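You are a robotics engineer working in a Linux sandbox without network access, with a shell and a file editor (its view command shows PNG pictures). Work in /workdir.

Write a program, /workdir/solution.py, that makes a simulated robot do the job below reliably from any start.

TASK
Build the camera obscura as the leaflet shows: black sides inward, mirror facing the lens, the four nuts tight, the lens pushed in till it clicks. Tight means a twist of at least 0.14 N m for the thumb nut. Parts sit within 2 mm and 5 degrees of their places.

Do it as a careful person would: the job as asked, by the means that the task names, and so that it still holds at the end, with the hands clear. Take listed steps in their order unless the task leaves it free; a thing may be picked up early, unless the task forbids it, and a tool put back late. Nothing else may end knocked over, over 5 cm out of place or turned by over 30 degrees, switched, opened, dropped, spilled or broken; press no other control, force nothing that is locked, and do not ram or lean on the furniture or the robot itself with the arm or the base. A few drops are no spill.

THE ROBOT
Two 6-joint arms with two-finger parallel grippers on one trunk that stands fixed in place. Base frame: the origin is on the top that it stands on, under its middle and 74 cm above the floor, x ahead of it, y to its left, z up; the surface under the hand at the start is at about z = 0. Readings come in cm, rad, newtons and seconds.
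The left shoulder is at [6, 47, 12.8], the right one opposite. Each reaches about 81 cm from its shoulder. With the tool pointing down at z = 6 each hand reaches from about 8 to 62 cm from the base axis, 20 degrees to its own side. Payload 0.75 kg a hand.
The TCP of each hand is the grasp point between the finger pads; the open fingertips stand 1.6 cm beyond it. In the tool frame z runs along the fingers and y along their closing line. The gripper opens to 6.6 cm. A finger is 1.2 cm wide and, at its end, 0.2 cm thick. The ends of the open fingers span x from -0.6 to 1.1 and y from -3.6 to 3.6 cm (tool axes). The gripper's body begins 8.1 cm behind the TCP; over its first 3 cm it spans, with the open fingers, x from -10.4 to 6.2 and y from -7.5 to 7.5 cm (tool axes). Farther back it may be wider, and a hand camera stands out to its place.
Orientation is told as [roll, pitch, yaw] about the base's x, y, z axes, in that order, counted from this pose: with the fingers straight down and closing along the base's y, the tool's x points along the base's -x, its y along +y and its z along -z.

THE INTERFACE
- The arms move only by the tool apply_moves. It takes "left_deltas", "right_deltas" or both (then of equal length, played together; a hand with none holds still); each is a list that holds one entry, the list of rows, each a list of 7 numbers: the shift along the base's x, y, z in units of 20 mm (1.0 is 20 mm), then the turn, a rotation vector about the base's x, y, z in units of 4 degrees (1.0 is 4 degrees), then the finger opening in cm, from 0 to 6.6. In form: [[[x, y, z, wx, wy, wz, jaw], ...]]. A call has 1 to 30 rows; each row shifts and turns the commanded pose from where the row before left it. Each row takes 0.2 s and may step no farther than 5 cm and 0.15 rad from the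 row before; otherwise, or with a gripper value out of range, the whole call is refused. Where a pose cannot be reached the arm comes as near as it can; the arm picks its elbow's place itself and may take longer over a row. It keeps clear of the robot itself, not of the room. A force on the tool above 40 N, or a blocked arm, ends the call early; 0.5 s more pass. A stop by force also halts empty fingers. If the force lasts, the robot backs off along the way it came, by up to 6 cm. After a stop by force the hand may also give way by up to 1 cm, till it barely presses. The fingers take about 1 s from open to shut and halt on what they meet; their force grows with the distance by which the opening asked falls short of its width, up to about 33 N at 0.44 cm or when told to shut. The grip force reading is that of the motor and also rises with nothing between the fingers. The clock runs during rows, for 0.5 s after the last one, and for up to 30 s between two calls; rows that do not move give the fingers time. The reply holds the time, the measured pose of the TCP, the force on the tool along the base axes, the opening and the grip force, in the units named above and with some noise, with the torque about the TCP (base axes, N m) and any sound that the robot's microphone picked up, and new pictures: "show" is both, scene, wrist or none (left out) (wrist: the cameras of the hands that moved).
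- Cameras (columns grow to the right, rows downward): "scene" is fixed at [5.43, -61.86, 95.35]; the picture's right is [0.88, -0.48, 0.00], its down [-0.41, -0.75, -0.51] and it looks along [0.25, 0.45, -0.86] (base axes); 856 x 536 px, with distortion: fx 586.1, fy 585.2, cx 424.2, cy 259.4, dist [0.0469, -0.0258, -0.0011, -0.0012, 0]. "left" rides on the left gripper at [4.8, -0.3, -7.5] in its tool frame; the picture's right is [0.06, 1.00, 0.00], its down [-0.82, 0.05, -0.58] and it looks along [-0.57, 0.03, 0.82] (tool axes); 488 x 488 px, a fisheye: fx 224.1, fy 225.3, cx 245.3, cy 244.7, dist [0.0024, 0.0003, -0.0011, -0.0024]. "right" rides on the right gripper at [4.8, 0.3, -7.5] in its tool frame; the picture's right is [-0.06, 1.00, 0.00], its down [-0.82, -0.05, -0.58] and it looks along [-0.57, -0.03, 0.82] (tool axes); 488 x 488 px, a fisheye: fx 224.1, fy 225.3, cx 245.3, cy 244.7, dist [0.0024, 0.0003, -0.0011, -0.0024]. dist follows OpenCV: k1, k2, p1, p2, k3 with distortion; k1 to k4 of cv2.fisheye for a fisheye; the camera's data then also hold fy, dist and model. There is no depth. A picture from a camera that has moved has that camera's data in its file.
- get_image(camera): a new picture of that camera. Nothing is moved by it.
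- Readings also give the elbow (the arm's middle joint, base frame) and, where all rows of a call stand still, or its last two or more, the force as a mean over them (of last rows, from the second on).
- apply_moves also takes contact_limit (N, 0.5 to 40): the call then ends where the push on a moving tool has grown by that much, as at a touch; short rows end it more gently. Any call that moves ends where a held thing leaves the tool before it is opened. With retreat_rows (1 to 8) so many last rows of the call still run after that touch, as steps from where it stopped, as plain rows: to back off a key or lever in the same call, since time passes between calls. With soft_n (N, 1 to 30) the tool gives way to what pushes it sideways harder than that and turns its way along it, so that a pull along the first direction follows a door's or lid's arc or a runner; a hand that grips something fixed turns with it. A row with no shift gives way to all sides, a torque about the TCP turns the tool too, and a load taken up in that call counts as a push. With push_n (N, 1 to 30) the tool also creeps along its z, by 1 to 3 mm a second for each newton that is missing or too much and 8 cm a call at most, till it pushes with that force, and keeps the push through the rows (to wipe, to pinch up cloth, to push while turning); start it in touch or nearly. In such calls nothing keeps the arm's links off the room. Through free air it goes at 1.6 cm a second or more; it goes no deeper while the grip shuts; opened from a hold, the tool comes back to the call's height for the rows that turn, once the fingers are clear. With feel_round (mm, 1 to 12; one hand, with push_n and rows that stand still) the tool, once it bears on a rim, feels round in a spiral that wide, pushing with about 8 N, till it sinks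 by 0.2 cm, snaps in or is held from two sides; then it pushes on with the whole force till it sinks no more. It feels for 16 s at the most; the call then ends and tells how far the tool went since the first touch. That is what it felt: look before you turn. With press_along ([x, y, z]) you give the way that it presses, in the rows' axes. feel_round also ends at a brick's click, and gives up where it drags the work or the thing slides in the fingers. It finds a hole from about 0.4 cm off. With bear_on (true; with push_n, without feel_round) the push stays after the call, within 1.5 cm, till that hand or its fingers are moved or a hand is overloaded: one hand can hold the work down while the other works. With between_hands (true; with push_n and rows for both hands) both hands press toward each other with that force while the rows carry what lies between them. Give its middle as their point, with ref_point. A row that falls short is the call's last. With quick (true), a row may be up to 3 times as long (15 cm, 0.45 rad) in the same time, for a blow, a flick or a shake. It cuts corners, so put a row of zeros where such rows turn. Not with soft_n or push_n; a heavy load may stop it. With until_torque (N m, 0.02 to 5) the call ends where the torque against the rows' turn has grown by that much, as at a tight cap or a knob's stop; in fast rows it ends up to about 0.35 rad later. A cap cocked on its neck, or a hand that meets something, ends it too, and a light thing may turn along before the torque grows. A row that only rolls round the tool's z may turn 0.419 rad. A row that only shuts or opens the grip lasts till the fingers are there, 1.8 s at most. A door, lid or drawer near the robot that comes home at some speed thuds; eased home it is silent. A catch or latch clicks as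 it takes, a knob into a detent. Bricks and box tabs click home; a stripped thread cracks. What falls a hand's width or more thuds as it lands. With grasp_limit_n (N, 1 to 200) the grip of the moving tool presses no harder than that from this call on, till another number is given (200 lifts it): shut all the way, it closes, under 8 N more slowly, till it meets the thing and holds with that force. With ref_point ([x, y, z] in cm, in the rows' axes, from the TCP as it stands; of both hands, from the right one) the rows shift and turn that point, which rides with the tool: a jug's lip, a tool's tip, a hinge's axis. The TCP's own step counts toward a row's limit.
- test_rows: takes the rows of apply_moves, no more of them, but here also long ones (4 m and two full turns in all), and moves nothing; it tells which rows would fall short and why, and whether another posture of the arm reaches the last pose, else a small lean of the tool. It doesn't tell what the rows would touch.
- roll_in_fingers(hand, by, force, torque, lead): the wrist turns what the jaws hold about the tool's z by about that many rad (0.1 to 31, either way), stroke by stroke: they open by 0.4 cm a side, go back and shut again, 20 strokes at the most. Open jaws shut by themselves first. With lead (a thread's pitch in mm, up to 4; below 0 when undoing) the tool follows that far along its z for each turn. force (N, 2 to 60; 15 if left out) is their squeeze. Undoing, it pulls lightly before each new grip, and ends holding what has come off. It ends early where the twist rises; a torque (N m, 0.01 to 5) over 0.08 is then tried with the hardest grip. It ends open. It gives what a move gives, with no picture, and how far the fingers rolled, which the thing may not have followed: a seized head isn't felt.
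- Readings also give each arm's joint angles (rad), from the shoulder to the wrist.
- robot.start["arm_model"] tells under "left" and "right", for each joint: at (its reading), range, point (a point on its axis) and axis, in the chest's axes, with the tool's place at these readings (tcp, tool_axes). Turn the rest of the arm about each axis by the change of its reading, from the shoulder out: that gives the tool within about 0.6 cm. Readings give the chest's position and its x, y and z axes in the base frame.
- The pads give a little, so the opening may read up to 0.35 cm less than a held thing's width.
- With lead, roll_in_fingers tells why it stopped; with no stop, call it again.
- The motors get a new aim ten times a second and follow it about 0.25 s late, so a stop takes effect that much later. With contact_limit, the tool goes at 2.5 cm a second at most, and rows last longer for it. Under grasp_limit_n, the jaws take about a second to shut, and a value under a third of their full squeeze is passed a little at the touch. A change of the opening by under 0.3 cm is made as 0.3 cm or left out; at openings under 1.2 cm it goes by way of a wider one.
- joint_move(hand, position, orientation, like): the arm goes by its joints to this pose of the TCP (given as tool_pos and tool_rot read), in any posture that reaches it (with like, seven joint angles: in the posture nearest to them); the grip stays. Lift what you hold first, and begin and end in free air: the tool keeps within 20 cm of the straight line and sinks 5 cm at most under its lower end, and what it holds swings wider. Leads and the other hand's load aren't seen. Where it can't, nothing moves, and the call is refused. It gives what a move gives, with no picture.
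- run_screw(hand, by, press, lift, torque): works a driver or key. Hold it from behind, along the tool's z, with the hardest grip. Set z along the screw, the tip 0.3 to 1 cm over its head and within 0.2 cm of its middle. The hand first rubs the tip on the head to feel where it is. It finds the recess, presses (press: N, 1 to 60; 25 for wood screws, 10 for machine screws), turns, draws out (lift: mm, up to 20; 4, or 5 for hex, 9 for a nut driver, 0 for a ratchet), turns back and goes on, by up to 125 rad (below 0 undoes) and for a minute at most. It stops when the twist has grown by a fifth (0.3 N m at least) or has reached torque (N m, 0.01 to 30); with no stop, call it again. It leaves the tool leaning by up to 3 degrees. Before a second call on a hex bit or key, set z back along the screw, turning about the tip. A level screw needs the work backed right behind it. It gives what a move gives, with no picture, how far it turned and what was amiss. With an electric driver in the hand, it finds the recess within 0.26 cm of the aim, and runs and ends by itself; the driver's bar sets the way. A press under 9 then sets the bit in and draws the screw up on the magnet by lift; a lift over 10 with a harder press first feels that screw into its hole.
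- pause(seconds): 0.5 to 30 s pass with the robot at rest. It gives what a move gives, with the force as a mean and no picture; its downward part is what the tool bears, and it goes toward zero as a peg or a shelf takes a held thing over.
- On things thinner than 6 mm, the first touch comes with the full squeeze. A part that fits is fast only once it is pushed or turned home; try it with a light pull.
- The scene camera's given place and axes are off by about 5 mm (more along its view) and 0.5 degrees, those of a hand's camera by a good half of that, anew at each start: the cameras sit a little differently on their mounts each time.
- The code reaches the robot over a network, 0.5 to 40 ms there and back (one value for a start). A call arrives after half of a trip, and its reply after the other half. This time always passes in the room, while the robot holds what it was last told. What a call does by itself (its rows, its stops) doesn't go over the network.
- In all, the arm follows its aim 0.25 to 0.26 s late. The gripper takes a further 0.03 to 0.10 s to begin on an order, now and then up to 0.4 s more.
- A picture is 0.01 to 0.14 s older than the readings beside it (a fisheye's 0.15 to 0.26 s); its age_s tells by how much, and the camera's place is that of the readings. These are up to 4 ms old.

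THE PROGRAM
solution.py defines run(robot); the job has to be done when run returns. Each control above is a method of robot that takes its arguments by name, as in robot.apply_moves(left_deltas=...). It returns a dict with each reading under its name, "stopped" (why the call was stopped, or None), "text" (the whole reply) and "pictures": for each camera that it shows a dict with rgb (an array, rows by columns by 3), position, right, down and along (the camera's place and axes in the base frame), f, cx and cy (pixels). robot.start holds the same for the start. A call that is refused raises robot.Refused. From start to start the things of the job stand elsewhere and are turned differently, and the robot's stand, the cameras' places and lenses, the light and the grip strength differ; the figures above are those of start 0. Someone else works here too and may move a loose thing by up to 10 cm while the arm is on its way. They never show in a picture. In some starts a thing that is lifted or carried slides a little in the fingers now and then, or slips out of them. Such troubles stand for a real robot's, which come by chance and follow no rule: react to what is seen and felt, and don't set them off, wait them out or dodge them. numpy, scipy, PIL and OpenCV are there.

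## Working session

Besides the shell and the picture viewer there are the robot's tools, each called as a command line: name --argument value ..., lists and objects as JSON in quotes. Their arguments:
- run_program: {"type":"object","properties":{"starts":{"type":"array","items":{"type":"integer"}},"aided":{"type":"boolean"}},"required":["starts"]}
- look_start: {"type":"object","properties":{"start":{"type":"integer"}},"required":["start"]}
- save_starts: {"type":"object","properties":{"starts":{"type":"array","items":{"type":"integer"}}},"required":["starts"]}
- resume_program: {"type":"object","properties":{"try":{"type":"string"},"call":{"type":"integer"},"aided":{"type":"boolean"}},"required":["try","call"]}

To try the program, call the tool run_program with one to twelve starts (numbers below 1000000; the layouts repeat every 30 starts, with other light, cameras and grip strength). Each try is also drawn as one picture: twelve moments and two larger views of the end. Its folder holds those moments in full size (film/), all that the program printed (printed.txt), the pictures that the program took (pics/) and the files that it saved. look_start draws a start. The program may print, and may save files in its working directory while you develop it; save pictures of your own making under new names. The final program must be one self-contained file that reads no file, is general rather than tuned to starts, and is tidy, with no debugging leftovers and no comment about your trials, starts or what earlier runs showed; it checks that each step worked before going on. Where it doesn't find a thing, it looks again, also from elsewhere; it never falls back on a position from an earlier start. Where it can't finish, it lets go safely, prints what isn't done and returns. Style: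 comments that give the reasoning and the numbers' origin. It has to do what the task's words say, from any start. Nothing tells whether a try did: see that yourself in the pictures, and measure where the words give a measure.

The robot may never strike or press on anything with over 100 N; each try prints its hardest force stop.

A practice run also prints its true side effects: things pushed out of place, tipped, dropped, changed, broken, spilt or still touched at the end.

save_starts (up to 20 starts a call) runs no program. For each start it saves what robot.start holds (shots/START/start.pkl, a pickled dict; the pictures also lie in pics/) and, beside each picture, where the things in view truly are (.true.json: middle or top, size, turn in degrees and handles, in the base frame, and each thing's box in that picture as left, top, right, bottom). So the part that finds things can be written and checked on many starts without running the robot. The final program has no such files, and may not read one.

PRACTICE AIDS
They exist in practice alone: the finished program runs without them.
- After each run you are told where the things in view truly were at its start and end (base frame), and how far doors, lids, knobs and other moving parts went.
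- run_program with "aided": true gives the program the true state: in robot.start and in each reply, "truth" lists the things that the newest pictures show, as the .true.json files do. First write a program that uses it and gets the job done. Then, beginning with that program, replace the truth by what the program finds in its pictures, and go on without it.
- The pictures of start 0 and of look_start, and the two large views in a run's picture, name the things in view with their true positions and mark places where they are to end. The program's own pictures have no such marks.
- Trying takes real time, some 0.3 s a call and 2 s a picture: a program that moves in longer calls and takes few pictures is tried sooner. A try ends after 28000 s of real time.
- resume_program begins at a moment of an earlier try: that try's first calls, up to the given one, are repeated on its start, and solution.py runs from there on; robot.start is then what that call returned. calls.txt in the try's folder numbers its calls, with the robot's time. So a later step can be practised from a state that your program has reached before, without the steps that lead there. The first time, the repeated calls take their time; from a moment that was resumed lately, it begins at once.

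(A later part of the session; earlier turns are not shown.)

```bash
cd /workdir; awk '/#563/{f=1} f' runs/065_start102/log.txt | grep -v "nut in tool\|bare\|hover\|at grasp\|shut off" | cut -c1-175 | sed 's/off \[/[/; s/clock [0-9.]*//' | head -110 | grep -v "^   [0-9]* nut 0\.[5-9]" | head -80
```

```text
nut r 1 True  0.36 tug 0.12 s5 T 11 16 20 26 h 0.10 #563
   568 found 0.53 mm [-2.5  3.7 -0.7] deg [0.  0.  2.8]
  take nut left cost 0.6 lean 0 
   579 build 0.75 mm [-0.9  0.9  0.3] deg [0.  0.  0.1]
   579 load 0.00 mm [ 0. -0.  0.] deg [ 0.  0. -0.]
   581 build 0.76 mm [-0.1  0.   0.3] deg [ 0.  0. -0.]
   581 load 0.00 mm [ 0. -0.  0.] deg [ 0. -0.  0.]
   583   gate 0.8 feel h 0.68 off mm [-1.6 -0.   0. ] deg [-0.1 -0.2 -0. ] Fz 10.3 gap 1.96
   584   gate 0.8 feel h 0.65 off mm [-0.5 -3.1  0. ] deg [-0.8 -0.4 -0. ] Fz 10.1 gap 1.94
   roll 2.85 q5 2.829 h 0.56 [-2.82 -4.85] T [0.34, 0.04, 0.07] gap 1.94 grip 29.2 z (11.6, 13.0, 2)  
   roll -2.85 q5 -2.841 h -0.11 [-3.47 -4.87] T [0.2, 0.12, 0.03] gap 3.24 grip 0.1 z (11.3, 7.0, 38)  
   592 nut 0.14 0.50 mm [  0.5 -11.2   0.1] deg [0. 0. 0.]
   594 found 0.76 mm [-0.   0.1 -0.1] deg [ 0. -0. -0.]
   594 nut 0.35 0.62 mm [-0.2 -3.1  0. ] deg [ 0. -0. -0.]
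   roll -2.85 q5 -2.853 h 0.07 [-0.1  -1.68] T [0.13, -0.02, -0.1] gap 3.18 grip 0.1 z (11.2, -3.0, 32)  
   602 nut 0.33 0.37 mm [-0.1 -0.2  0. ] deg [-0. -0.  0.]
   602 nut 0.37 mm [-4.6 -0.4  0. ] deg [-0.  0.  0.]
   roll 2.85 q5 2.808 h 0.05 [ 2.74 -2.41] T [0.21, 0.15, 0.35] gap 1.86 grip 5.7 z (11.5, 45.0, 24)  
   roll -2.85 q5 -2.823 h -0.09 [-1.54 -0.77] T [-0.1, 0.08, -0.31] gap 3.30 grip 3.8 z (10.8, 80.0, 0)  
   611 nut 0.11 0.51 mm [-6.5 -3.3 -0. ] deg [-0.  0. -0.]
   613 build 0.07 0.11 mm [-13.8   8.1  -0.7] deg [ 0.  -0.  -3.1]
   613 build 0.08 0.07 0.08 0.12 0.07 0.06 0.08 0.08 0.18 0.07 0.07 0.06 0.09 0.11 0.07 0.09 0.09 0.11 0.19 0.08 0.11 0.06 0.09 0.12 0.08 mm [-12.2  24.1   0.6] deg [  0.   -0
   613 build 0.11 mm [-0.   0.2 -0.5] deg [-0.  -0.  -0.1]
   613 found 0.11 mm [-16.2   8.4  -0.4] deg [-0.  -0.  -2.5]
   613 nut 0.27 0.73 mm [10.5 -6.2  0. ] deg [-0.  0. -0.]
heard: thud #620
   roll 2.85 q5 1.765 h -0.09 [ 0.19 -4.67] T [0.08, 0.07, 0.01] gap 0.84 grip 1.0 z (10.8, 24.0, 0)  stopped in row 13 (left hand): the held thing left the to
   roll -2.85 q5 -2.800 h 0.26 [-14.8  -12.88] T [0.15, -0.04, -0.19] gap 3.16 grip 0.2 z (10.8, 145.0, 0)  
   622 nut 0.08 0.14 mm [-5.2  9.  -0.1] deg [0. 0. 0.]
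   622 nut 0.14 mm [-9.6  7.8 -0.1] deg [0. 0. 0.]
   624 build 0.07 0.04 mm [ 0.2 -0.2 -0. ] deg [-0.   0.   0.8]
   624 build 0.06 0.08 0.01 0.06 0.09 0.03 0.03 0.03 0.06 0.02 0.06 0.07 0.01 0.07 0.03 0.03 0.03 0.03 0.02 0.03 0.04 0.04 0.02 0.05 0.03 mm [1.4 4.  0.2] deg [-0.   0.   2.5]
   624 build 0.07 mm [-0.   0.   0.1] deg [0. 0. 0.]
   624 found 0.07 mm [1.6 3.9 0.3] deg [-0.   0.   3.3]
   624 nut 0.10 0.18 mm [-11.7  -8.1   0. ] deg [ 0. -0.  0.]
   624 nut 0.18 mm [-13.6  -3.2  -0. ] deg [0. 0. 0.]
   roll -2.85 q5 -2.844 h 0.45 [5.67 2.3 ] T [-0.35, -0.22, -0.13] gap 3.08 grip 0.1 z (10.8, 145.0, 0)  
   632 nut 0.05 0.12 mm [-3.3 13.5 -0.1] deg [ 0. -0. -0.]
   632 nut 0.12 mm [-1.6 11.8 -0.1] deg [ 0. -0. -0.]
   634 build 0.08 0.08 mm [ 0.2 -0.6 -0.1] deg [-0.   0.   0.1]
   634 build 0.08 0.09 0.07 0.06 0.09 0.08 0.09 0.03 0.07 0.08 0.08 0.10 0.03 0.09 0.09 0.03 0.04 0.02 0.02 0.04 0.02 0.03 0.02 0.02 0.02 mm [ 1.7 -6.7 -0.1] deg [-0.   0.   0
   634 build 0.08 mm [-0.1  0.2 -0.1] deg [-0.  0. -0.]
   634 found 0.08 mm [ 1.8 -7.  -0.4] deg [-0.   0.   0.4]
   634 nut 0.09 0.12 mm [ 9.1 -6.6  0.1] deg [ 0. -0.  0.]
   634 nut 0.12 mm [13.3 -3.2  0. ] deg [ 0. -0.  0.]
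   roll -2.85 q5 -2.866 h 0.05 [-17.46  -5.24] T [-0.12, -0.02, 0.13] gap 3.12 grip 0.0 z (10.8, 145.0, 0)  
   642 nut 0.17 0.11 mm [-0. -0. -0.] deg [-0.  0.  0.]
   642 nut 0.17 mm [-5.   9.7 -0.1] deg [-0.  0.  0.]
   644 build 0.05 0.04 mm [-0.5  0.5  0.3] deg [ 0. -0. -1.]
   644 build 0.04 0.06 0.05 0.04 0.05 0.03 0.05 0.03 0.04 0.04 0.03 0.05 0.02 0.05 0.03 0.03 0.03 0.01 0.03 0.03 0.03 0.04 0.01 0.04 0.03 mm [-3.  -2.4 -0.8] deg [-0.  0.  1.]
   644 build 0.06 mm [ 0.2 -0.8  0.2] deg [ 0.  -0.  -0.8]
   644 found 0.06 mm [-3.3 -2.7 -0.3] deg [ 0.  -0.  -0.8]
   644 nut 0.32 0.20 mm [0.3 0.1 0. ] deg [-0. -0.  0.]
   644 nut 0.32 mm [ 4.5  4.6 -0. ] deg [-0. -0.  0.]
nut l 1 False  0.68 0.65 tug 0.20 h 0.08 #651
TROUBLE the nut is lost #651
LOST nut [22.  2. 11.] #653
   655 nut 0.04 0.05 0.06 mm [-0.5  0.9 -0.3] deg [-0.1 -0.   0. ]
seek 0 3 missing [] []
  take nut right cost 0.7 lean 0 
   670 build 0.09 0.10 mm [-0.2  0.8 -0.1] deg [ 0.  -0.  -0.1]
   670 build 0.09 0.06 0.27 0.08 0.13 0.12 0.08 0.28 0.13 0.12 0.09 0.06 0.11 0.08 0.08 0.08 0.07 0.25 0.06 0.08 0.08 0.05 0.12 0.08 0.08 mm [-21.9  -4.2  -1.5] deg [ 0.  -0. 
   670 build 0.09 mm [-0.1  0.6  0.1] deg [ 0.  -0.  -0.4]
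   670 build 0.09 mm [-2.4  6.9 -0. ] deg [ 0.  -0.  -2.3]
   670 load 0.08 mm [0.  0.  0.8] deg [0. 0. 0.]
   673 build 0.05 0.14 mm [ 6.8 13.3 -1.3] deg [ 0.  -0.  -5.7]
   673 build 0.06 0.09 0.12 0.07 0.07 0.13 0.06 0.29 0.09 0.09 0.10 0.05 0.12 0.09 0.16 0.08 0.05 0.10 0.08 0.06 0.07 0.05 0.11 0.08 0.06 mm [-19.4  -3.4   1.1] deg [ 0.  -0.1
   673 build 0.13 mm [-0.3  0.5 -0.7] deg [-0.  0. -0.]
   673 build 0.13 mm [ 6.1 15.1 -2. ] deg [ 0.  -0.  -5.7]
   673 load 0.00 mm [0. 0. 0.] deg [-0. -0. -0.]
   676   gate 0.8 feel h 0.80 off mm [ 0.4 -0.2  0. ] deg [-0.3 -0.  -0.5] Fz 10.5 gap 1.94
   677   gate 0.8 feel h 0.76 off mm [0.1 2.2 0. ] deg [-0.1 -0.2 -0.3] Fz 9.5 gap 1.94
   roll 2.85 q5 2.820 h 0.26 [-15.28  10.36] T [-0.1, 0.2, 0.11] gap 1.94 grip 29.5 z (10.9, 136.0, 3)  
   roll -2.85 q5 -2.840 h 0.27 [-14.59  11.66] T [-0.01, -0.07, -0.04] gap 1.94 grip 29.0 z (10.9, 101.0, 2)  
nut r 3 False  0.80 0.76 tug 0.55 h 0.27 #684
   687 build 0.12 0.09 mm [-0.3 -0.1 -0.8] deg [-0.   0.   0.2]
   687 build 0.11 0.18 0.13 0.10 0.11 0.07 0.16 0.11 0.07 0.07 0.10 0.10 0.12 0.05 0.09 0.08 0.07 0.08 0.07 0.06 0.08 0.07 0.09 0.04 0.06 mm [24.3  5.4 -0.6] deg [-0.   0.  -0
   687 build 0.13 mm [-0.4  0.2 -1.4] deg [-0.   0.   0.5]
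   687 build 0.13 mm [-0.2  2.9 -3.7] deg [-0.   0.  -1.4]
   687 load 0.11 mm [0.2 0.2 0.8] deg [ 1.1 -1.   0. ]
```

```bash
cd /workdir; wc -l src/*.py; cat src/j_job.py
```

```text
    82 src/a_geo.py
   113 src/b_arm.py
   247 src/c_shapes.py
   249 src/d_vision.py
   267 src/e_find.py
   285 src/f_rig.py
    94 src/g_survey.py
   313 src/h_plan.py
   676 src/i_hand.py
   336 src/j_job.py
  2662 total
from i_hand import *

# ---------------------------------------------------------------- sliding the base

# The base is too heavy to lift, but it slides when it is held by the mirror's brass frame.
BY_THE_FRAME = [pinch(WINDOW, 0, FLOOR + .06, yaw) for yaw in (0, 90, 180, 270)]
FRAME_WIDTH = 6.1
BULK = Shape(box(9.5, 6.4, (0, 14), ANY))  # the finished build
USUAL_RELAYS = 5  # of posts and nuts, which the rough cost of a site leaves out


def remoteness(frames, T):
    """How far the ends of the base lie in each of these frames from where they do at T."""
    return np.max([norm(frames[:, :2] @ [x, 0, 0, 1] - T[:2] @ [x, 0, 0, 1]) for x in (-9, 9)], 0)


class Slider(Hands):
    """The arms reach a seat steadily only within some 50 cm of a shoulder, so the base is first slid to where they do."""

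    def crowding(self, frames, tool, need):
        """What it costs that the palm comes nearer than that to the mast or the leaflet."""
        palms = frames[:, :3, :3] @ at(tool, (0, 0, -12)) + frames[:, :3, 3]
        tall = [thing for thing in self.things + self.fixed if thing.shape in (POLE, LEAFLET)]
        return sum((np.maximum(0, need - thing.shape.distance(at(inv(thing.T), palms))) / 1.5) ** 2 for thing in tall)

    def seat_costs(self, frames, seat, holds, walls):
        """For each of these frames of the base: how awkward that seat is to fill with the best of these holds, clear of those walls."""
        options, costs, away = {}, np.full(len(frames), 30.), frames[:, :3, :3] @ seat.out * (seat.depth + 1)
        for (arm, grasp, cost), T in itertools.product(sorted(holds, key=lambda hold: hold[2]), seat.frames):
            tool = T @ grasp
            wrist, (blades, palm) = (arm, *(at(tool, (0, 0, -HAND)) / 2).round()), hand_parts(tool, HANDLING[seat.name].loose)
            if wrist not in options and awkwardness(np.pi, np.arccos(np.clip(-seat.out @ tool[:3, 2], -1, 1)), seat) < np.inf:
                if lowest(palm) > 1 and clearance([palm], walls, 1) > .6 and clearance([blades], walls, 1) > .1:
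                    options[wrist] = arm, tool, cost
        for arm, tool, cost in options.values():
            rough = cost + rough_costs(arm, frames, tool, away, seat)
            some = rough < costs
            costs[some] = np.minimum(costs[some], rough[some] + self.crowding(frames[some], tool, 13.5 if seat.name == "nut" else 10))
        return costs

    def site_costs(self, frames):
        """For each of these frames of the base: about how awkward the whole job is there."""
        total, walls = 0, [Thing(BASE, EYE)]
        for step in STEPS:
            name, handling = step[0].name, HANDLING[step[0].name]
            # Only panels have to go straight from their stands to their seats; all else can be put down on the way.
            relayed = [(arm, grasp, cost + RELAY + 1) for arm in self.arms for grasp, cost in handling.grasps if KINDS[name].stand is not STAND]
            if len(step) == 4:
                total += sum(self.seat_costs(frames, seat, relayed, walls) - RELAY - 1 for seat in step)
            else:
                holds = [relayed + self.holds(part, self.starts(part, part.T), handling.opening) for part in self.parts(name)]
                total += np.min([sum(self.seat_costs(frames, *pair, walls) for pair in zip(step, order)) for order in itertools.permutations(holds)], 0)
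            walls += [Thing(KINDS[name].shape, seat.frames[0]) for seat in step]
        return total

    def loose_parts(self):
        return [part for part in self.parts() if part is not self.base and not part.kind.stand]

    def slides(self):
        """The frames to which the base can slide in steps of 1 cm or 10 degrees, the toll for each, and a function that
        gives the way to one of them. A loose part in the way costs about as much as 12 cm."""
        def room(things):
            points = np.vstack([at(thing.T, thing.shape.skin) for thing in things])
            points = np.unique(np.round(points[(points[:, 2] < 12) & (norm(points[:, :2] - self.base.T[:2, 3]) < 38), :2] * 2) / 2, axis=0)
            return np.concatenate([norm(np.maximum(np.abs((points - places[:, None]) @ about(2, yaw)[:2, :2]) - BASE.high[:2], 0)).min(1, initial=9) for yaw in yaws])

        def way_to(end):
            return [frames[end]] if end == start else way_to(before[end]) + [frames[end]]

        steps, yaws = np.arange(-20., 21), yaw_of(self.base.T) + np.arange(36) * 10 * DEG
        places = self.base.T[:2, 3] + np.stack(np.meshgrid(steps, steps), -1).reshape(-1, 2)
        frames = np.repeat([about(2, yaw) for yaw in yaws], len(places), 0)
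        frames[:, :2, 3] = np.tile(places, (36, 1))
        start, cells = len(places) // 2, np.arange(len(frames)).reshape(36, len(steps), len(steps))
        loose = self.loose_parts()
        hard = room([thing for thing in self.things + self.fixed if thing not in loose + [self.base]])
        stretch = np.min([rough_costs(arm, frames, BY_THE_FRAME[0], (0, 0, 1.2)) for arm in self.arms], 0)
        free = (hard >= min(1.2, hard[start] - .01)) & (stretch < 3) & (self.crowding(frames, BY_THE_FRAME[0], 9) < 1)
        toll = np.where(free, 1 + np.maximum(0, 2.5 - hard) + sum(2 * ramp(room([part]), 2.5, 1.2) for part in loose), np.inf)
        toll[start] = 1
        pairs = [(cells, np.roll(cells, 1, 0), 1.5), (cells[:, 1:], cells[:, :-1], 1), (cells[..., 1:], cells[..., :-1], 1),
                 (cells[:, 1:, 1:], cells[:, :-1, :-1], 1.4), (cells[:, 1:, :-1], cells[:, :-1, 1:], 1.4)]
        a, b, length = np.concatenate([[a.ravel(), b.ravel(), length * (toll[a] + toll[b]).ravel() / 2] for a, b, length in pairs], 1)
        some = length < np.inf
        graph = csr_matrix((length[some], (a[some].astype(int), b[some].astype(int))), (len(frames),) * 2)
        far, before = dijkstra(graph, False, start, return_predecessors=True)
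        return frames, far, way_to

    def clearing(self, way):
        """A loose part that lies in this way or that the build would hem in at its end, and the carry that takes it aside.

        None if all is clear; a carry without an arm if a part in the way cannot be taken.
        """
        swept, bulk, stuck = [Thing(BASE, T) for T in way[1:]], Thing(BULK, way[-1]), None
        for part in self.loose_parts():
            in_way = clearance([part], swept, 1) < min(1, clearance([part], [self.base], 1) - .05)
            if in_way or part.name != "post" and clearance([part], [bulk], 4) < 4:
                goals = self.imagined(way[-1]).goals(next(step for step in STEPS if step[0].name == part.name))
                carry = self.relay(part, goals, swept[::2] + [bulk])
                if carry.arm:
                    return part, carry
                stuck = (part, carry) if in_way else stuck
        return stuck

    def imagined(self, T):
        """A copy of all this to plan in, with the base at T."""
        twin, twins = copy.copy(self), {thing: copy.copy(thing) for thing in self.things}
        twin.things, twin.base, twin.arms = list(twins.values()), twins[self.base], [copy.copy(arm) for arm in self.arms]
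        twin.base.T, twin.built, (twin.left, twin.right) = T, [twin.base], twin.arms
        return twin

    def rehearse(self, way, limit):
        """What the whole job costs if the base goes this way, planned carry by carry; it is given up beyond that limit."""
        twin, total = self.imagined(self.base.T), 0
        while total < limit and (choice := twin.clearing(way)):
            part, carry = choice
            if not carry.arm:
                return np.inf
            part.become(carry.goal.kind, carry.goal.T)
            total += RELAY
            self.told.append("clear " + part.name[:4])  # dev
        twin.base.T = way[-1]
        for step in STEPS:
            seats = list(step)
            while seats and total < limit:
                part, (cost, arm, grasp, _, goal) = twin.next_carry(seats)
                part.become(goal.kind or KINDS[part.name], goal.T)
                total += cost if goal.seat else RELAY
                self.told.append(part.name[:2].replace("le", "LE" if part.name == "lens" else "le") + ":" + arm.name[0] + ("%.0f/%.0f/%.0f" % (cost, np.arccos(-(goal.T @ grasp)[2, 2]) / DEG, (arm.angles(shift(*goal.away) @ goal.T @ grasp)[2] - STRAIGHT) / DEG) if goal.seat else "*"))  # dev
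                if goal.seat:
                    twin.built.append(part)
                    seats.remove(goal.seat)
        if total < limit:  # the lens needs the other hand to hold the build
            arm.q = arm.angles(goal.T @ grasp)
            total += 15 * (not twin.footholds(twin.other(arm)))
            self.told.append("hold %d" % len(twin.footholds(twin.other(arm))))  # dev
        return total

    def choose_site(self):
        """Rehearses the job at the likeliest sites. What it costs there beyond the usual is held against their neighbours too."""
        frames, far, way_to = self.slides()
        costs, best = np.full(len(frames), np.inf), (np.inf, self.base.T)
        costs[far < 70] = self.site_costs(frames[far < 70]) + .2 * far[far < 70] + 2 * (far[far < 70] > 0)
        for _ in range(10):
            site = costs.argmin()
            if costs[site] + USUAL_RELAYS * RELAY > best[0] - 2:
                break
            self.told = []  # dev
            try:
                cost = .2 * far[site] + 2 * (far[site] > 0) + self.rehearse(way_to(site), min(best[0], 99))
            except Stuck:
                cost = np.inf
            self.tried("site (%.0f %.0f %.0f) far %.0f rough %.0f exact %.0f" % (*frames[site][:2, 3], yaw_of(frames[site]) / DEG, far[site], costs[site], cost), cost < best[0])  # dev
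            best = cheapest(best, (cost, frames[site]))
            costs += np.clip(cost - costs[site] - USUAL_RELAYS * RELAY, 3, 20) * np.exp(-(remoteness(frames, frames[site]) / 5) ** 2)
        return best[1]

    def leg(self, arm, grasp, way):
        """As many of the first steps of this way as the arm can drag the base through, and their strain."""
        steps, total, last = [], 0, None
        for T in way[:11]:
            q = arm.angles(shift(z=1.2) @ T @ grasp)
            if strain(q) == np.inf or last is not None and abs(q[5] - last[5]) > 1:
                break
            if clearance(hand_parts(T @ grasp, OPEN), [thing for thing in self.things + self.fixed if thing is not self.base], 1) < .8:
                break
            steps, total, last = steps + [T], total + strain(q), q
        return steps, total

    def see_base(self, arm, reaches):
        frames = [self.base.T @ about(2, angle * DEG) for angle in ((0,) if reaches is CLOSE else (0, 7, -7))]
        view = self.snap(arm)
        if self.best_fit([view], self.base, frames, NEARBY, reaches) < .35:
            raise Lost(self.base)

    def drag(self, way):
        """Slides the base along the first stretch of that way."""
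        arm, grasp, steps, _ = min(((arm, grasp, *self.leg(arm, grasp, way)) for arm in self.arms for grasp in BY_THE_FRAME),
                                   key=lambda choice: choice[3] / 10 - len(choice[2]))
        if len(steps) < 2:
            return False
        self.park(self.other(arm))
        arm.jaw = OPEN
        above = raised(arm.angles(self.base.T @ grasp), 11)
        self.travel(arm, above, still=1)
        self.see_base(arm, FAR_OFF)
        self.settle(arm, shift(z=3) @ self.base.T @ grasp, .15)
        self.see_base(arm, CLOSE)
        tool = self.base.T @ grasp
        self.settle(arm, shift(z=.1) @ tool, .1, PADS, 4)
        self.glide(arm, shift(z=-.25) @ tool, .2, free=False)
        self.grip(arm, 0)
        if abs(arm.gap - FRAME_WIDTH) < .25:
            # Pulling up by 0.5 cm takes some weight off the table; with more, the pads slip off the low frame.
            hold, tools = inv(arm.pose()) @ self.base.T, [tool] + [shift(z=.5) @ T @ grasp for T in steps]
            path = [arm.angles(moved(A, offset(A, B) * k / 4)) for A, B in zip(tools, tools[1:]) for k in (1, 2, 3, 4)]
            held, lead = self.follow({arm: np.array(path)}, free=False), np.zeros(6)
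            for _ in range(2 * held):  # the soft arm trails its aim by a centimetre or two
                lead = lead + offset(arm.pose(), tools[-1]) * [1, 1, 0, 0, 0, 1]
                q = arm.angles(moved(tools[-1], lead))
                if norm(offset(arm.pose(), tools[-1])[:2]) > .3 and norm(lead[:2]) < 4 and q is not None:
                    self.send({arm: np.linspace(arm.aim, q, 6)[1:]}, 1)
            self.tell("dragged", arm, steps[-1] @ grasp)  # dev
            T = arm.pose() @ hold
            self.base.T = flat(*(T @ shift(WINDOW, 0, FLOOR))[:2, 3], yaw_of(T)) @ shift(-WINDOW)
            q = arm.angles(self.base.T @ grasp)
            self.send({arm: np.linspace(arm.aim, q, 4)[1:]}, 1)
        t = self.truth("base", self.base.middle)  # dev
        self.say("drag", arm.name[0], len(steps), "gap", arm.gap, "want", offset(way[0], steps[-1])[[0, 1, 5]] * [1, 1, 57], "miss", t and np.r_[t["centre"][:2] - steps[-1][:2, 3], wrap(t["yaw"] * DEG - yaw_of(steps[-1])) * 57].round(1))  # dev
        self.grip(arm, OPEN)
        self.glide(arm, shift(z=4) @ self.base.T @ grasp)
        self.glide(arm, arm.pose(raised(arm.q, 7)))
        self.see_base(arm, FAR_OFF)
        return True

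    def advance(self, site):
        """Takes one thing out of the base's way to that site, or drags it a stretch. True once it is as near as it gets."""
        frames, far, way_to = self.slides()
        way = way_to(np.argmin(far + 10 * remoteness(frames, site)) if remoteness(self.base.T[None], site) > 1.8 else far.argmin())
        choice = self.clearing(way)
        if choice and choice[1].arm:
            self.carry_out(*choice)
            return False
        return bool(choice) or not self.drag(way)


# ---------------------------------------------------------------- the job


class Job(Slider):
    def __init__(self, robot):
        super().__init__(robot)
        self.open_seats = [seat for step in STEPS for seat in step]

    def clear_hands(self):
        """Puts back what a hand still holds, and draws the hands out from among the parts."""
        for arm in self.arms:
            if arm.load:
                self.put_aside(arm)
            if arm.pose()[2, 3] < ROD_TOP + 4 and self.room(arm, arm.q) < 2:
                self.withdraw(arm, arm.jaw if arm.jaw > 0 else min(arm.gap + 1, OPEN))

    def sits_in(self, part, seat):
        """Whether a lost part is seen in that seat, or on its rim."""
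        T = seat.frames[0]
        views = self.look_round(at(self.base.T @ T, part.shape.middle), 20, (-70, 30))
        if views:
            self.refit(views, Group(*self.built), NEARBY, FAR_OFF)
        frames = [self.base.T @ shift(*seat.out * height) @ T for height in (0, .4, seat.depth)]
        return views and self.best_fit(views, part, frames, ASTRAY, CLOSE) > .55

    def recover(self, part, seats):
        """Finds a part again that has been moved or has fallen. Gives the seat if it turns out to be home in one of these."""
        self.say("LOST", part.name, part.middle.round())  # dev
        last = part.T
        gone = [thing for thing in self.things if thing is part or thing.name == "stand" and norm(thing.T[:2, 3] - last[:2, 3]) < 1.5]
        self.things = [thing for thing in self.things if thing not in gone]
        for arm in self.arms:
            arm.jaw = OPEN if self.room(arm, arm.q) > 3 else arm.jaw
        for seat in seats:
            if norm((self.base.T @ seat.frames[0] - last)[:2, 3]) < 3 and self.sits_in(part, seat):
                self.things.append(part)
                part.become(KINDS[part.name], part.T)
                return self.finish(part, seat)
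        self.floor = ROD_TOP
        self.seek(self.look_round(at(last, part.shape.middle) * [1, 1, 0], 28, (-100, -20, 60)))
        if part is self.base:
            self.base = self.parts("base")[0]
            self.built = [self.base]
        return None

    def finish(self, part, seat):
        """Gives the seat if the part that sits in it is home, or is a nut or the lens and can be driven home from there."""
        T = seat.frames[0]
        if seat.name in ("nut", "lens"):
            _, arm, grasp, _, goal = self.plan(part, self.base.T @ T, self.goals([seat]))
            if not arm:
                raise Stuck("the " + part.name + " is out of reach in its seat")
            self.park(self.other(arm))
            arm.jaw, T = HANDLING[part.name].loose, inv(self.base.T) @ goal.T
            self.travel(arm, within_reach(arm, goal.T @ grasp @ shift(z=-4)))
            self.things.remove(part)
            arm.load, arm.hold, arm.width = part, inv(grasp), 0
            METHODS[seat.name](self, arm, seat, T, 0).drive_home()
            self.let_go(arm, part, seat, T)
        elif (inv(self.base.T) @ part.T - T)[:3, 3] @ seat.out > .2:
            return None
        return self.secure(part, seat, T)

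    def persist(self, action, seats=(), times=12):
        """Repeats the action till it gives a result, and mends in between what has gone wrong."""
        lost, self.grudges = None, collections.Counter()
        for _ in range(times):
            try:
                self.clear_hands()
                result, lost = self.recover(lost, seats) if lost else action(), None
                if result:
                    return result
            except Trouble as trouble:
                self.say("TROUBLE", trouble)  # dev
                lost = getattr(trouble, "part", lost)
        raise Stuck("too many setbacks")

    def build(self):
        self.seek(self.find_base(), calibrate=True)
        self.built = [self.base]
        self.keep("survey")  # dev
        site = self.choose_site()
        self.persist(lambda: self.advance(site), times=24)
        for step in STEPS:
            while seats := [seat for seat in step if seat in self.open_seats]:
                self.open_seats.remove(self.persist(lambda: self.carry_out(*self.next_carry(seats)), seats))
            self.keep("step%d" % STEPS.index(step))  # dev

    def rest(self):
        """Leaves both hands empty and clear of everything, as far as they can get there."""
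        def free(arm):
            if arm.load:
                self.lay_down(arm)
            self.park(arm)

        for action in (self.clear_hands, *[functools.partial(free, arm) for arm in self.arms]):
            try:
                action()
            except Trouble as trouble:
                print("While clearing the hands:", trouble)


def run(robot):
    job = Job(robot)
    try:
        job.build()
        print("The camera obscura is built.")
    except (Stuck, Trouble, robot.Refused) as reason:
        print("Stopped:", reason, "- not fitted:", ", ".join(seat.name for seat in job.open_seats))
    job.rest()
```

```bash
cd /workdir; sed -n 1,345p src/i_hand.py
```

```text
from h_plan import *

# ---------------------------------------------------------------- watching the work

# How far things may lie off in a new picture: three shifts and three turns.
NEARBY = np.array([1, 1, .1, .001, .001, .1])  # a thing on the table
ASTRAY = np.array([.3, .3, .3, .05, .05, .05])  # a part that should be in its seat
WATCHER = np.repeat([.3, .4 * DEG], 3)  # one hand's camera, as judged from the other hand
# How a part may have moved between the pads: aside, down, and swung about the closing line.
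SLIDES = np.array([shift(aside, 0, -down) @ about(1, swing * DEG) for aside in np.arange(-.6, .61, .075)
                   for down in np.arange(-.6, 1.3, .075) for swing in np.arange(-12, 13, 1.5)])
SLIDE_SIZES = np.hypot(norm(SLIDES[:, :3, 3]), 3 * SLIDES[:, 0, 2])
# How a thing on the table may have been nudged.
NUDGES = np.array([flat(x, y, yaw * DEG) for x in np.arange(-1.2, 1.21, .1) for y in np.arange(-1.2, 1.21, .1) for yaw in (0, -1.5, 1.5, -3, 3)])
SHOVES = np.array([flat(x, y, yaw * DEG) for yaw in (0, -9, 9, -18, 18) for x, y in ((0, 0), (2, 0), (-2, 0), (0, 2), (0, -2))])
FAR_OFF, CLOSE = (14, 10, 7, 4, 2.5, 1.5), (5, 3, 2, 1.5)  # how many pixels far edges are sought, round by round


class Watcher(Planner):
    """While one hand works, the other looks on from the side. A hand's own camera cannot tell how a part has slid in it."""

    def refit(self, views, thing, play, reaches, **options):
        """Fits a thing to these pictures, and gives how well it then agrees."""
        others = [other for other in self.things + [arm.load for arm in self.arms] if other and other not in thing.members]
        return agreement(adjust(views, {thing: play}, others, reaches, **options))

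    def best_fit(self, views, thing, frames, play, reaches, **options):
        """Fits a thing from each of these frames and keeps the best, the first if they are about as good."""
        fits = []
        for T in frames:
            thing.put(T)
            fits.append((self.refit(views, thing, play, reaches, **options), thing.T))
        best = np.argmax([fit + .03 * (number == 0) for number, (fit, _) in enumerate(fits)])
        thing.put(fits[best][1])
        self.show(getattr(thing, "name", "build")[:6] + " " + " ".join("%.2f" % f for f, _ in fits), views, thing.members, offset(frames[0], thing.T))  # dev
        return fits[best][0]

    def likeliest(self, views, thing, frames, step, doubts=None):
        """Of many frames for a thing, the one that puts most of its edges, sampled every so many pixels, on the pictures' edges.

        doubts gives each frame the share of these that it forfeits beforehand. The frames that do at least as well
        as the least doubted one are then also judged by how plain the faces look.
        """
        others = self.things + [arm.load for arm in self.arms if arm.load]
        found = [edges for view in views for member in thing.members for edges in [view.edges(member, others, step)] if edges]
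        votes = sum(edges.votes(frames @ (inv(thing.T) @ edges.thing.T)) for edges in found)
        if found and doubts is not None:
            votes[votes < votes[doubts.argmin()]] = -np.inf
            votes -= sum(doubts * len(edges.points) + 4 * edges.view.clutter(thing, others, frames) for edges in found)
        return frames[votes.argmax()] if found else thing.T

    def side_views(self, arm, holder, postures):
        """Postures from which this arm's camera sees the other's load when that has these postures, the best first."""
        bodies = [self.body(holder, q) for q in postures]
        skin = holder.load.shape.skin
        points = np.vstack([at(body[-1].T, skin[::len(skin) // 20 + 1]) for body in bodies])
        middle, closing, choices = points.mean(0), bodies[0][0].T[:3, 1], []
        homeward = np.arctan2(*(arm.shoulder - middle)[1::-1])
        for side, up, far, lean, roll in np.random.default_rng(0).uniform([-1.9, .2, 15, 0, -2], [1.9, .9, 38, .9, 2], (1000, 5)):
            level = about(2, homeward + side + np.pi)
            sight, tool = (level @ about(1, up))[:3, 0], level @ about(1, -lean) @ about(2, roll) @ DOWN
            if sight @ (tool @ arm.mount)[:3, 2] > .75:
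                q = arm.angles(shift(*middle - far * sight - at(tool, arm.mount[:3, 3])) @ tool)
                choices.append((strain(q) + (far / 20) ** 2 + 2 * up ** 2 + 2 * (1 - abs(sight @ closing)) ** 2, q))
        seen, way = [], [part for q, body in zip(postures, bodies) for part in body + arm_parts(holder, q)]
        for cost, q in sorted(choices, key=lambda choice: choice[0]):
            hand = hand_parts(arm.pose(q), OPEN) if cost < np.inf and len(seen) < 12 else None
            if hand and clearance(hand + arm_parts(arm, q)[1:], way) > 3 and self.room(arm, q) > 2.5:
                eye = at(hand[0].T, arm.mount[:3, 3])
                blinds = self.things + [Thing(RAIL_SHAPE, hand[0].T), hand[0]] + [part for body in bodies for part in body[:2]]
                seen.append((cost + 6 * np.mean(cast(blinds, eye, unit(points - eye))[0] < norm(points - eye) - .3), q))
        return [q for _, q in sorted(seen, key=lambda choice: choice[0])]

    def look_on(self, holder, low):
        """Brings the free hand to where it sees the held part, now and in the low posture."""
        arm = self.other(holder)
        arm.jaw = OPEN
        for q in self.side_views(arm, holder, [holder.q, low])[:3]:
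            try:
                return self.travel(arm, q)
            except Trouble:
                continue
        self.park(arm)  # the working hand's own camera has to do

    def fit_build(self, views, reaches, *more):
        """Finds the camera obscura as built so far in a view of one hand or both, as the readings of the first one place it."""
        build, watcher = Group(*self.built, *more), dict.fromkeys(views[1:], WATCHER)
        before, fit = build.T, self.refit(views, build, NEARBY, reaches, shaky=watcher)
        if fit < .5:  # a narrow search can settle on the wrong one of two like edges
            fit = self.best_fit(views, build, [build.T, self.likeliest(views[:1], build, build.T @ NUDGES, 12)], NEARBY, CLOSE, shaky=watcher)
        if fit < .35:  # the work may have dragged it round
            near, far = build.T, self.best_fit(views[:1], build, before @ SHOVES, NEARBY, FAR_OFF)
            fit = self.best_fit(views, build, [build.T if far > .45 else near], NEARBY, CLOSE, shaky=watcher)
        return fit

    def see_build(self, arm, reaches):
        """Takes a picture with each hand, and finds the build in them."""
        self.send({one: [] for one in self.arms}, 2, "wrist")
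        views = [self.view(arm), self.view(self.other(arm))]
        if arm.load:
            arm.load.T = arm.pose() @ arm.hold
        before = self.base.T  # dev
        fit = self.fit_build(views, reaches)
        self.show("build %.2f" % fit, views, self.built, offset(before, self.base.T))  # dev
        self.record("build", views)  # dev
        return views, fit

    def find_build(self, arm, *more):
        """Finds the build in a new picture of this hand alone."""
        self.send({arm: []}, 2, "wrist")
        before = self.base.T  # dev
        fit = self.fit_build([self.view(arm)], FAR_OFF, *more)
        self.show("found %.2f" % fit, [self.view(arm)], self.built + list(more), offset(before, self.base.T))  # dev

    def see_grooves(self, view, post):
        """Weighs which two faces of a post are grooved, by the grooves' own edges and the unbroken rims. True if it had to be turned."""
        frames = [post.T @ about(2, quarters * QUARTER) for quarters in range(4)]
        for quarters, post.T in enumerate(frames):
            if edges := view.edges(post, self.things, 2):
                edges.match(1.5)
                x, y, z = edges.points.T
                inner, outer = np.sort(np.abs([x, y]), 0)
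                telling = (inner < .26) & ((np.maximum(x, y) > .59) | (outer > 1.09) & (np.abs(z - 4) > 3.99))
                post.grooves[quarters] += (edges.agreement()[telling] - .4).sum()
        best = post.grooves.argmax()
        print("   grooves", post.grooves.round())  # dev
        post.T, post.grooves = frames[best], np.roll(post.grooves, -best)
        return best > 0

    def see_load(self, views):
        """Measures whether the part has slid or swung between the pads since it was last seen. Gives how far."""
        arm = views[0].arm
        part, tool = arm.load, arm.pose()
        pads = flat(*at(tool, PADS)[:2], yaw_of(tool @ about(2, np.pi / 2)) - np.pi / 2, at(tool, PADS)[2])
        frames = pads @ SLIDES @ (inv(pads) @ part.T)
        way = offset(part.T, self.likeliest(views, part, frames, 4, .04 * np.minimum(SLIDE_SIZES, .8)))
        far = norm(at(moved(part.T, way), part.shape.skin) - at(part.T, part.shape.skin)).max()
        # The pictures tell it to about 2 mm, no better than the grasp itself was known. So small changes count half.
        part.T = moved(part.T, way * (.5 + .5 * ramp(far, .2, .4)))
        arm.hold = inv(tool) @ part.T
        self.show("load %.2f" % far, views, [part], way)  # dev
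        return far


# ---------------------------------------------------------------- taking and placing


SHOULDER = np.eye(6)[1]
PRESS = .5  # with its aim this far past a touch, the soft shoulder presses with 2 to 4 N
CREEP = .5  # cm, times the sine and cosine of the lean
GOLDEN = 2.4  # steps of this angle never repeat a direction


class Insertion:
    """Takes a held part through the gates of its seat.

    The arm cannot aim as finely as the seats demand. So the shoulder lets the part down onto each rim ever so
    lightly while waist and wrist stroke it to and fro, each time in a new direction, till it sinks in.
    """

    def __init__(self, rig, arm, seat, T, attempt):
        self.rig, self.arm, self.seat, self.T, self.part, self.clicks = rig, arm, seat, T, arm.load, rig.clicks
        # A part that bears on one corner swings between the pads; every other attempt swings it back.
        self.gates = [gate.reversed() if attempt % 2 else gate for gate in seat.gates]
        self.pose, self.aside, self.strokes = self.gates[0].pose, np.zeros(6), 20 * attempt
        self.log = ""  # dev

    def way(self, height):
        return self.rig.base.T @ shift(*self.seat.out * height) @ self.T

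    def tool(self, height):
        return self.way(height) @ twist(self.aside) @ self.pose @ inv(self.arm.hold)

    def where(self, q=None):
        """The part's height, and how far it lies off its way."""
        T = self.arm.pose(q) @ self.arm.hold @ inv(self.pose)
        height = ((inv(self.rig.base.T) @ T)[:3, 3] - self.T[:3, 3]) @ self.seat.out
        return height, untwist(inv(self.way(height)) @ T) - self.aside

    def lowered(self, q, height):
        """That posture with the shoulder turned till the part is at this height."""
        now, lower = self.where(q)[0], self.where(q + .01 * SHOULDER)[0]
        return q + .01 * SHOULDER * (height - now) / (lower - now)

    def line_up(self):
        """Brings the part before its seat, till the pictures confirm how it is held."""
        arm, rig = self.arm, self.rig
        rig.see_load(rig.see_build(arm, FAR_OFF)[0])
        for _ in range(3):
            rig.settle(arm, self.tool(self.seat.depth + 1), .15, arm.hold[:3, 3], 3)
            if rig.see_load(rig.see_build(arm, CLOSE)[0]) < .3:
                break

    def back_out(self):
        """Draws the part out of its seat; if that way is beyond reach, the hand just rises."""
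        self.pose, self.aside, end = self.gates[0].pose, np.zeros(6), self.seat.depth + 2
        try:
            path = self.rig.line(self.arm, self.tool(end), .7)
        except Trouble:
            path = np.array([raised(self.arm.q, height) for height in np.linspace(0, end - self.where()[0], 12)[1:]])
        self.rig.follow({self.arm: path}, free=False)

    def slide(self, end):
        """Goes straight in to about that height, letting the seat guide the hand. False at a jam."""
        aim = height = self.where()[0]
        while aim > end + .2 and height < aim + 1:
            aim = max(end, aim - 1.5)
            self.rig.glide(self.arm, self.tool(aim), .5, free=False)
            height = self.where()[0]
            self.rig.tell("   slide %.2f h %.2f" % (aim, height), self.arm, self.tool(height))  # dev
        return height < aim + 1

    def hover(self, rim, **options):
        """Brings the part just over the rim, to where the shoulder alone can let it down."""
        q = within_reach(self.arm, self.tool(rim))
        for _ in range(4):
            self.rig.follow({self.arm: np.array([self.lowered(q, rim + .35)])}, **options)
            height, off = self.where()[0], self.where(self.lowered(self.arm.q, rim))[1]
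            self.rig.tell("   hover h %.2f %s" % (height, (off * [10, 10, 10, 57, 57, 57]).round(1)), self.arm)  # dev
            if height > rim + .1 and norm(off * [1, 1, 1, 5, 5, 8]) < .13:
                break

    def stroke(self, ways, path):
        self.rig.stroke(self.arm, self.arm.hold, ways, path)

    def feel(self, gate, end):
        """Six growing strokes while the shoulder comes down, its aim to that height. Gives the height reached."""
        beats, q, (height, off) = np.arange(24), self.arm.q, self.where()
        angles = (self.strokes + beats // 4) * GOLDEN
        mix = np.c_[np.cos(angles), np.sin(angles), np.sin(.7 * angles)][:, :len(gate.ways)]
        sizes = np.sin((beats + 1) * np.pi / 2) * np.linspace(.9, 1.5, len(beats))
        self.strokes += 6
        # Under the push a leaning hand gives way and creeps where its fingers point; the strokes' middle draws back as much.
        fingers, out = inv(self.arm.hold)[:3, 2], self.seat.out @ self.T[:3, :3]
        back = CREEP * (fingers @ out) * (fingers - (fingers @ out) * out) * ramp(beats, 6, 23)[:, None]
        middle = np.c_[back - np.clip(off[:3], -.3, .3), np.zeros((len(beats), 3))]
        path = np.linspace(self.lowered(q, min(end + PRESS + .2, height - .01)), self.lowered(q, end), len(beats))
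        self.stroke(middle + sizes[:, None] * mix @ gate.ways, path)
        self.log += " %.2f" % self.where()[0]  # dev
        self.rig.tell("  gate %.1f feel h %.2f" % (gate.level, self.where()[0]), self.arm, self.tool(self.where()[0]))  # dev
        return self.where()[0]

    def press(self, height):
        """Takes the shoulder's aim down to that height. Gives the height reached."""
        self.rig.follow({self.arm: np.linspace(self.arm.q, self.lowered(self.arm.q, height), 3)[1:]}, free=False)
        return self.where()[0]

    def astray(self):
        return norm(self.where()[1][:3] + self.aside[:3]) > .55

    def enter(self):
        """True once the part has passed all gates, as felt and then seen."""
        rims, misses, height = {gate: gate.level for gate in self.gates}, 0, np.inf
        while open_gates := [gate for gate in rims if height > rims[gate] - .3]:
            gate, rim = open_gates[0], rims[open_gates[0]]
            self.pose = gate.pose
            if misses or height > rim + .8:
                self.hover(rim, free=gate is self.gates[0])
            height = self.feel(gate, rim - PRESS)
            if rim - .3 < height < rim - .08 and not self.astray():  # the rim may be lower than thought
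                height = self.feel(gate, height - PRESS)
            misses = 0 if height < rim - .3 else misses + 1
            if misses == 3 or height > gate.level + .35 or self.astray() and not misses:
                return False
            if misses:
                rims[gate] = max(height, gate.level - .15)
                self.aside = .3 * np.array([np.cos(self.strokes), np.sin(self.strokes)]) @ gate.ways[:2]
        self.rig.see_load(self.rig.see_build(self.arm, CLOSE)[0])
        (height, off), gate = self.where(), self.gates[-1]
        self.log += " seen %.2f/%.2f" % (height, height + np.cross(off[3:], gate.corner)[2])  # dev
        return height + np.cross(off[3:], gate.corner)[2] < gate.level - .15 and not self.astray()

    def run(self):
        """True once the part is home, or so near that it can drop there."""
        if not self.enter():
            return False
        self.pose, drop = EYE, self.seat.drop
        return self.slide(drop + .3) and self.press(drop - PRESS * (.5 if drop else 1.5)) < drop + 1


WOUND = 2.85  # the roll joint's reach to either side, less a margin
PITCH = .07  # of the rods' thread
THREAD = .45  # how far above the plate a nut takes the thread, so it is down after some six and a half turns
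TIGHT = .14


class Screwing(Insertion):
    """Runs a nut down by long rolls of the wrist alone; the other joints keep their aims and so hold the hand over the rod."""

    def line_up(self):
        """With the wrist wound up, the first roll takes the nut almost a turn onto the thread."""
        self.T = self.T @ about(2, within_reach(self.arm, self.tool(0))[5] + WOUND - .05)
        self.rig.travel(self.arm, within_reach(self.arm, self.tool(self.seat.depth + 2.5)))
        super().line_up()

    def roll(self, end, step=.4, **options):
        """Turns the last joint to that reading. False if the call was stopped."""
        arm = self.arm
        count = min(int(abs(end - arm.aim[5]) / step) + 1, 30)
        row = [0, 0, 0, *arm.as_read(arm.aim)[:3, 2] * (end - arm.aim[5]) / count / (4 * DEG), arm.jaw]
        reply = self.rig.call("apply_moves", **{arm.name + "_deltas": [[row] * count]}, quick=True, **options)
        arm.aim = arm.q + droop(arm.q) if reply["stopped"] or "out of reach" in reply["text"] else np.r_[arm.aim[:5], end]
        t = self.rig.truth("nut", self.way(0)[:3, 3])  # dev
        print("   roll %.2f q5 %.3f h %.2f off %s T %s gap %.2f grip %s z %s clock %s %s" % (end, arm.q[5], self.where()[0], ((arm.pose() @ arm.hold)[:2, 3] - self.way(0)[:2, 3]) * 10, reply[arm.name + "_wrist_torque"], arm.gap, reply[arm.name + "_grip_force"], t and (t["centre"][2], t["yaw"], t["tilt"]), reply["clock"], (reply["stopped"] or "")[:70]), flush=True)  # dev
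        return not reply["stopped"]

    def caught(self):
        """Whether the nut resists when the hand tugs it to and fro, along the closing line, with 2 or 3 N."""
        arm, aim, places = self.arm, self.arm.aim, []
        for side in (1, -1):
            self.rig.send({arm: [aim + self.rig.levers(arm, EYE, [side * Y])[0]]}, 1)
            places.append(arm.pose()[:3, 3])
        self.rig.send({arm: [aim]})
        self.log += " tug %.2f" % norm(places[0] - places[1])  # dev
        return norm(places[0] - places[1]) < 1.1 * STROKE

    def see_nut(self, view):
        """Fits the nut, and with it the build, to the hand's own picture. False if it does not show."""
        rig, nut, play = self.rig, self.arm.load, NEARBY * [1, 1, .2, 1, 1, .01]
        before = nut.T = self.way(self.height)
        fit = rig.refit([view], nut, play, FAR_OFF)
        if fit < .45:
            fit = rig.best_fit([view], nut, [nut.T, rig.likeliest([view], nut, before @ NUDGES[::5], 5)], play, CLOSE)
        rig.show("nut %.2f" % fit, [view], [nut], offset(before, nut.T))  # dev
        rig.record("nut", [view])  # dev
        way = offset(before, nut.T)[:2]
        shown = fit > (.25 if norm(way) < .5 else .55)  # a far jump has to be clear
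        if shown:
            Group(*rig.built).put(shift(*way) @ rig.base.T)
        return shown

    def regrip(self, start, squeeze):
        """Lets go, rolls back to that reading, centres the roll axis on the nut and grips again, with so many newtons."""
        arm, rig = self.arm, self.rig
        for _ in range(3):
            rig.grip(arm, 3.2)
            self.roll(start, show="wrist")
            view = rig.view(arm)
            if not self.see_nut(view):  # from higher up the whole build shows
                rig.glide(arm, shift(z=3) @ arm.pose())
                rig.find_build(arm)
                self.see_nut(rig.view(arm))
            axis = flat(*self.way(0)[:2, 3], yaw_of(arm.pose()) + np.pi, DECK + .1) @ pinch(0, 0, .2)
            rig.settle(arm, axis @ twist(arm.error[16:] * [1, 1, 0, 1, 1, 0]), .08, PADS, 4)
            rig.send({arm: [arm.q]})
```

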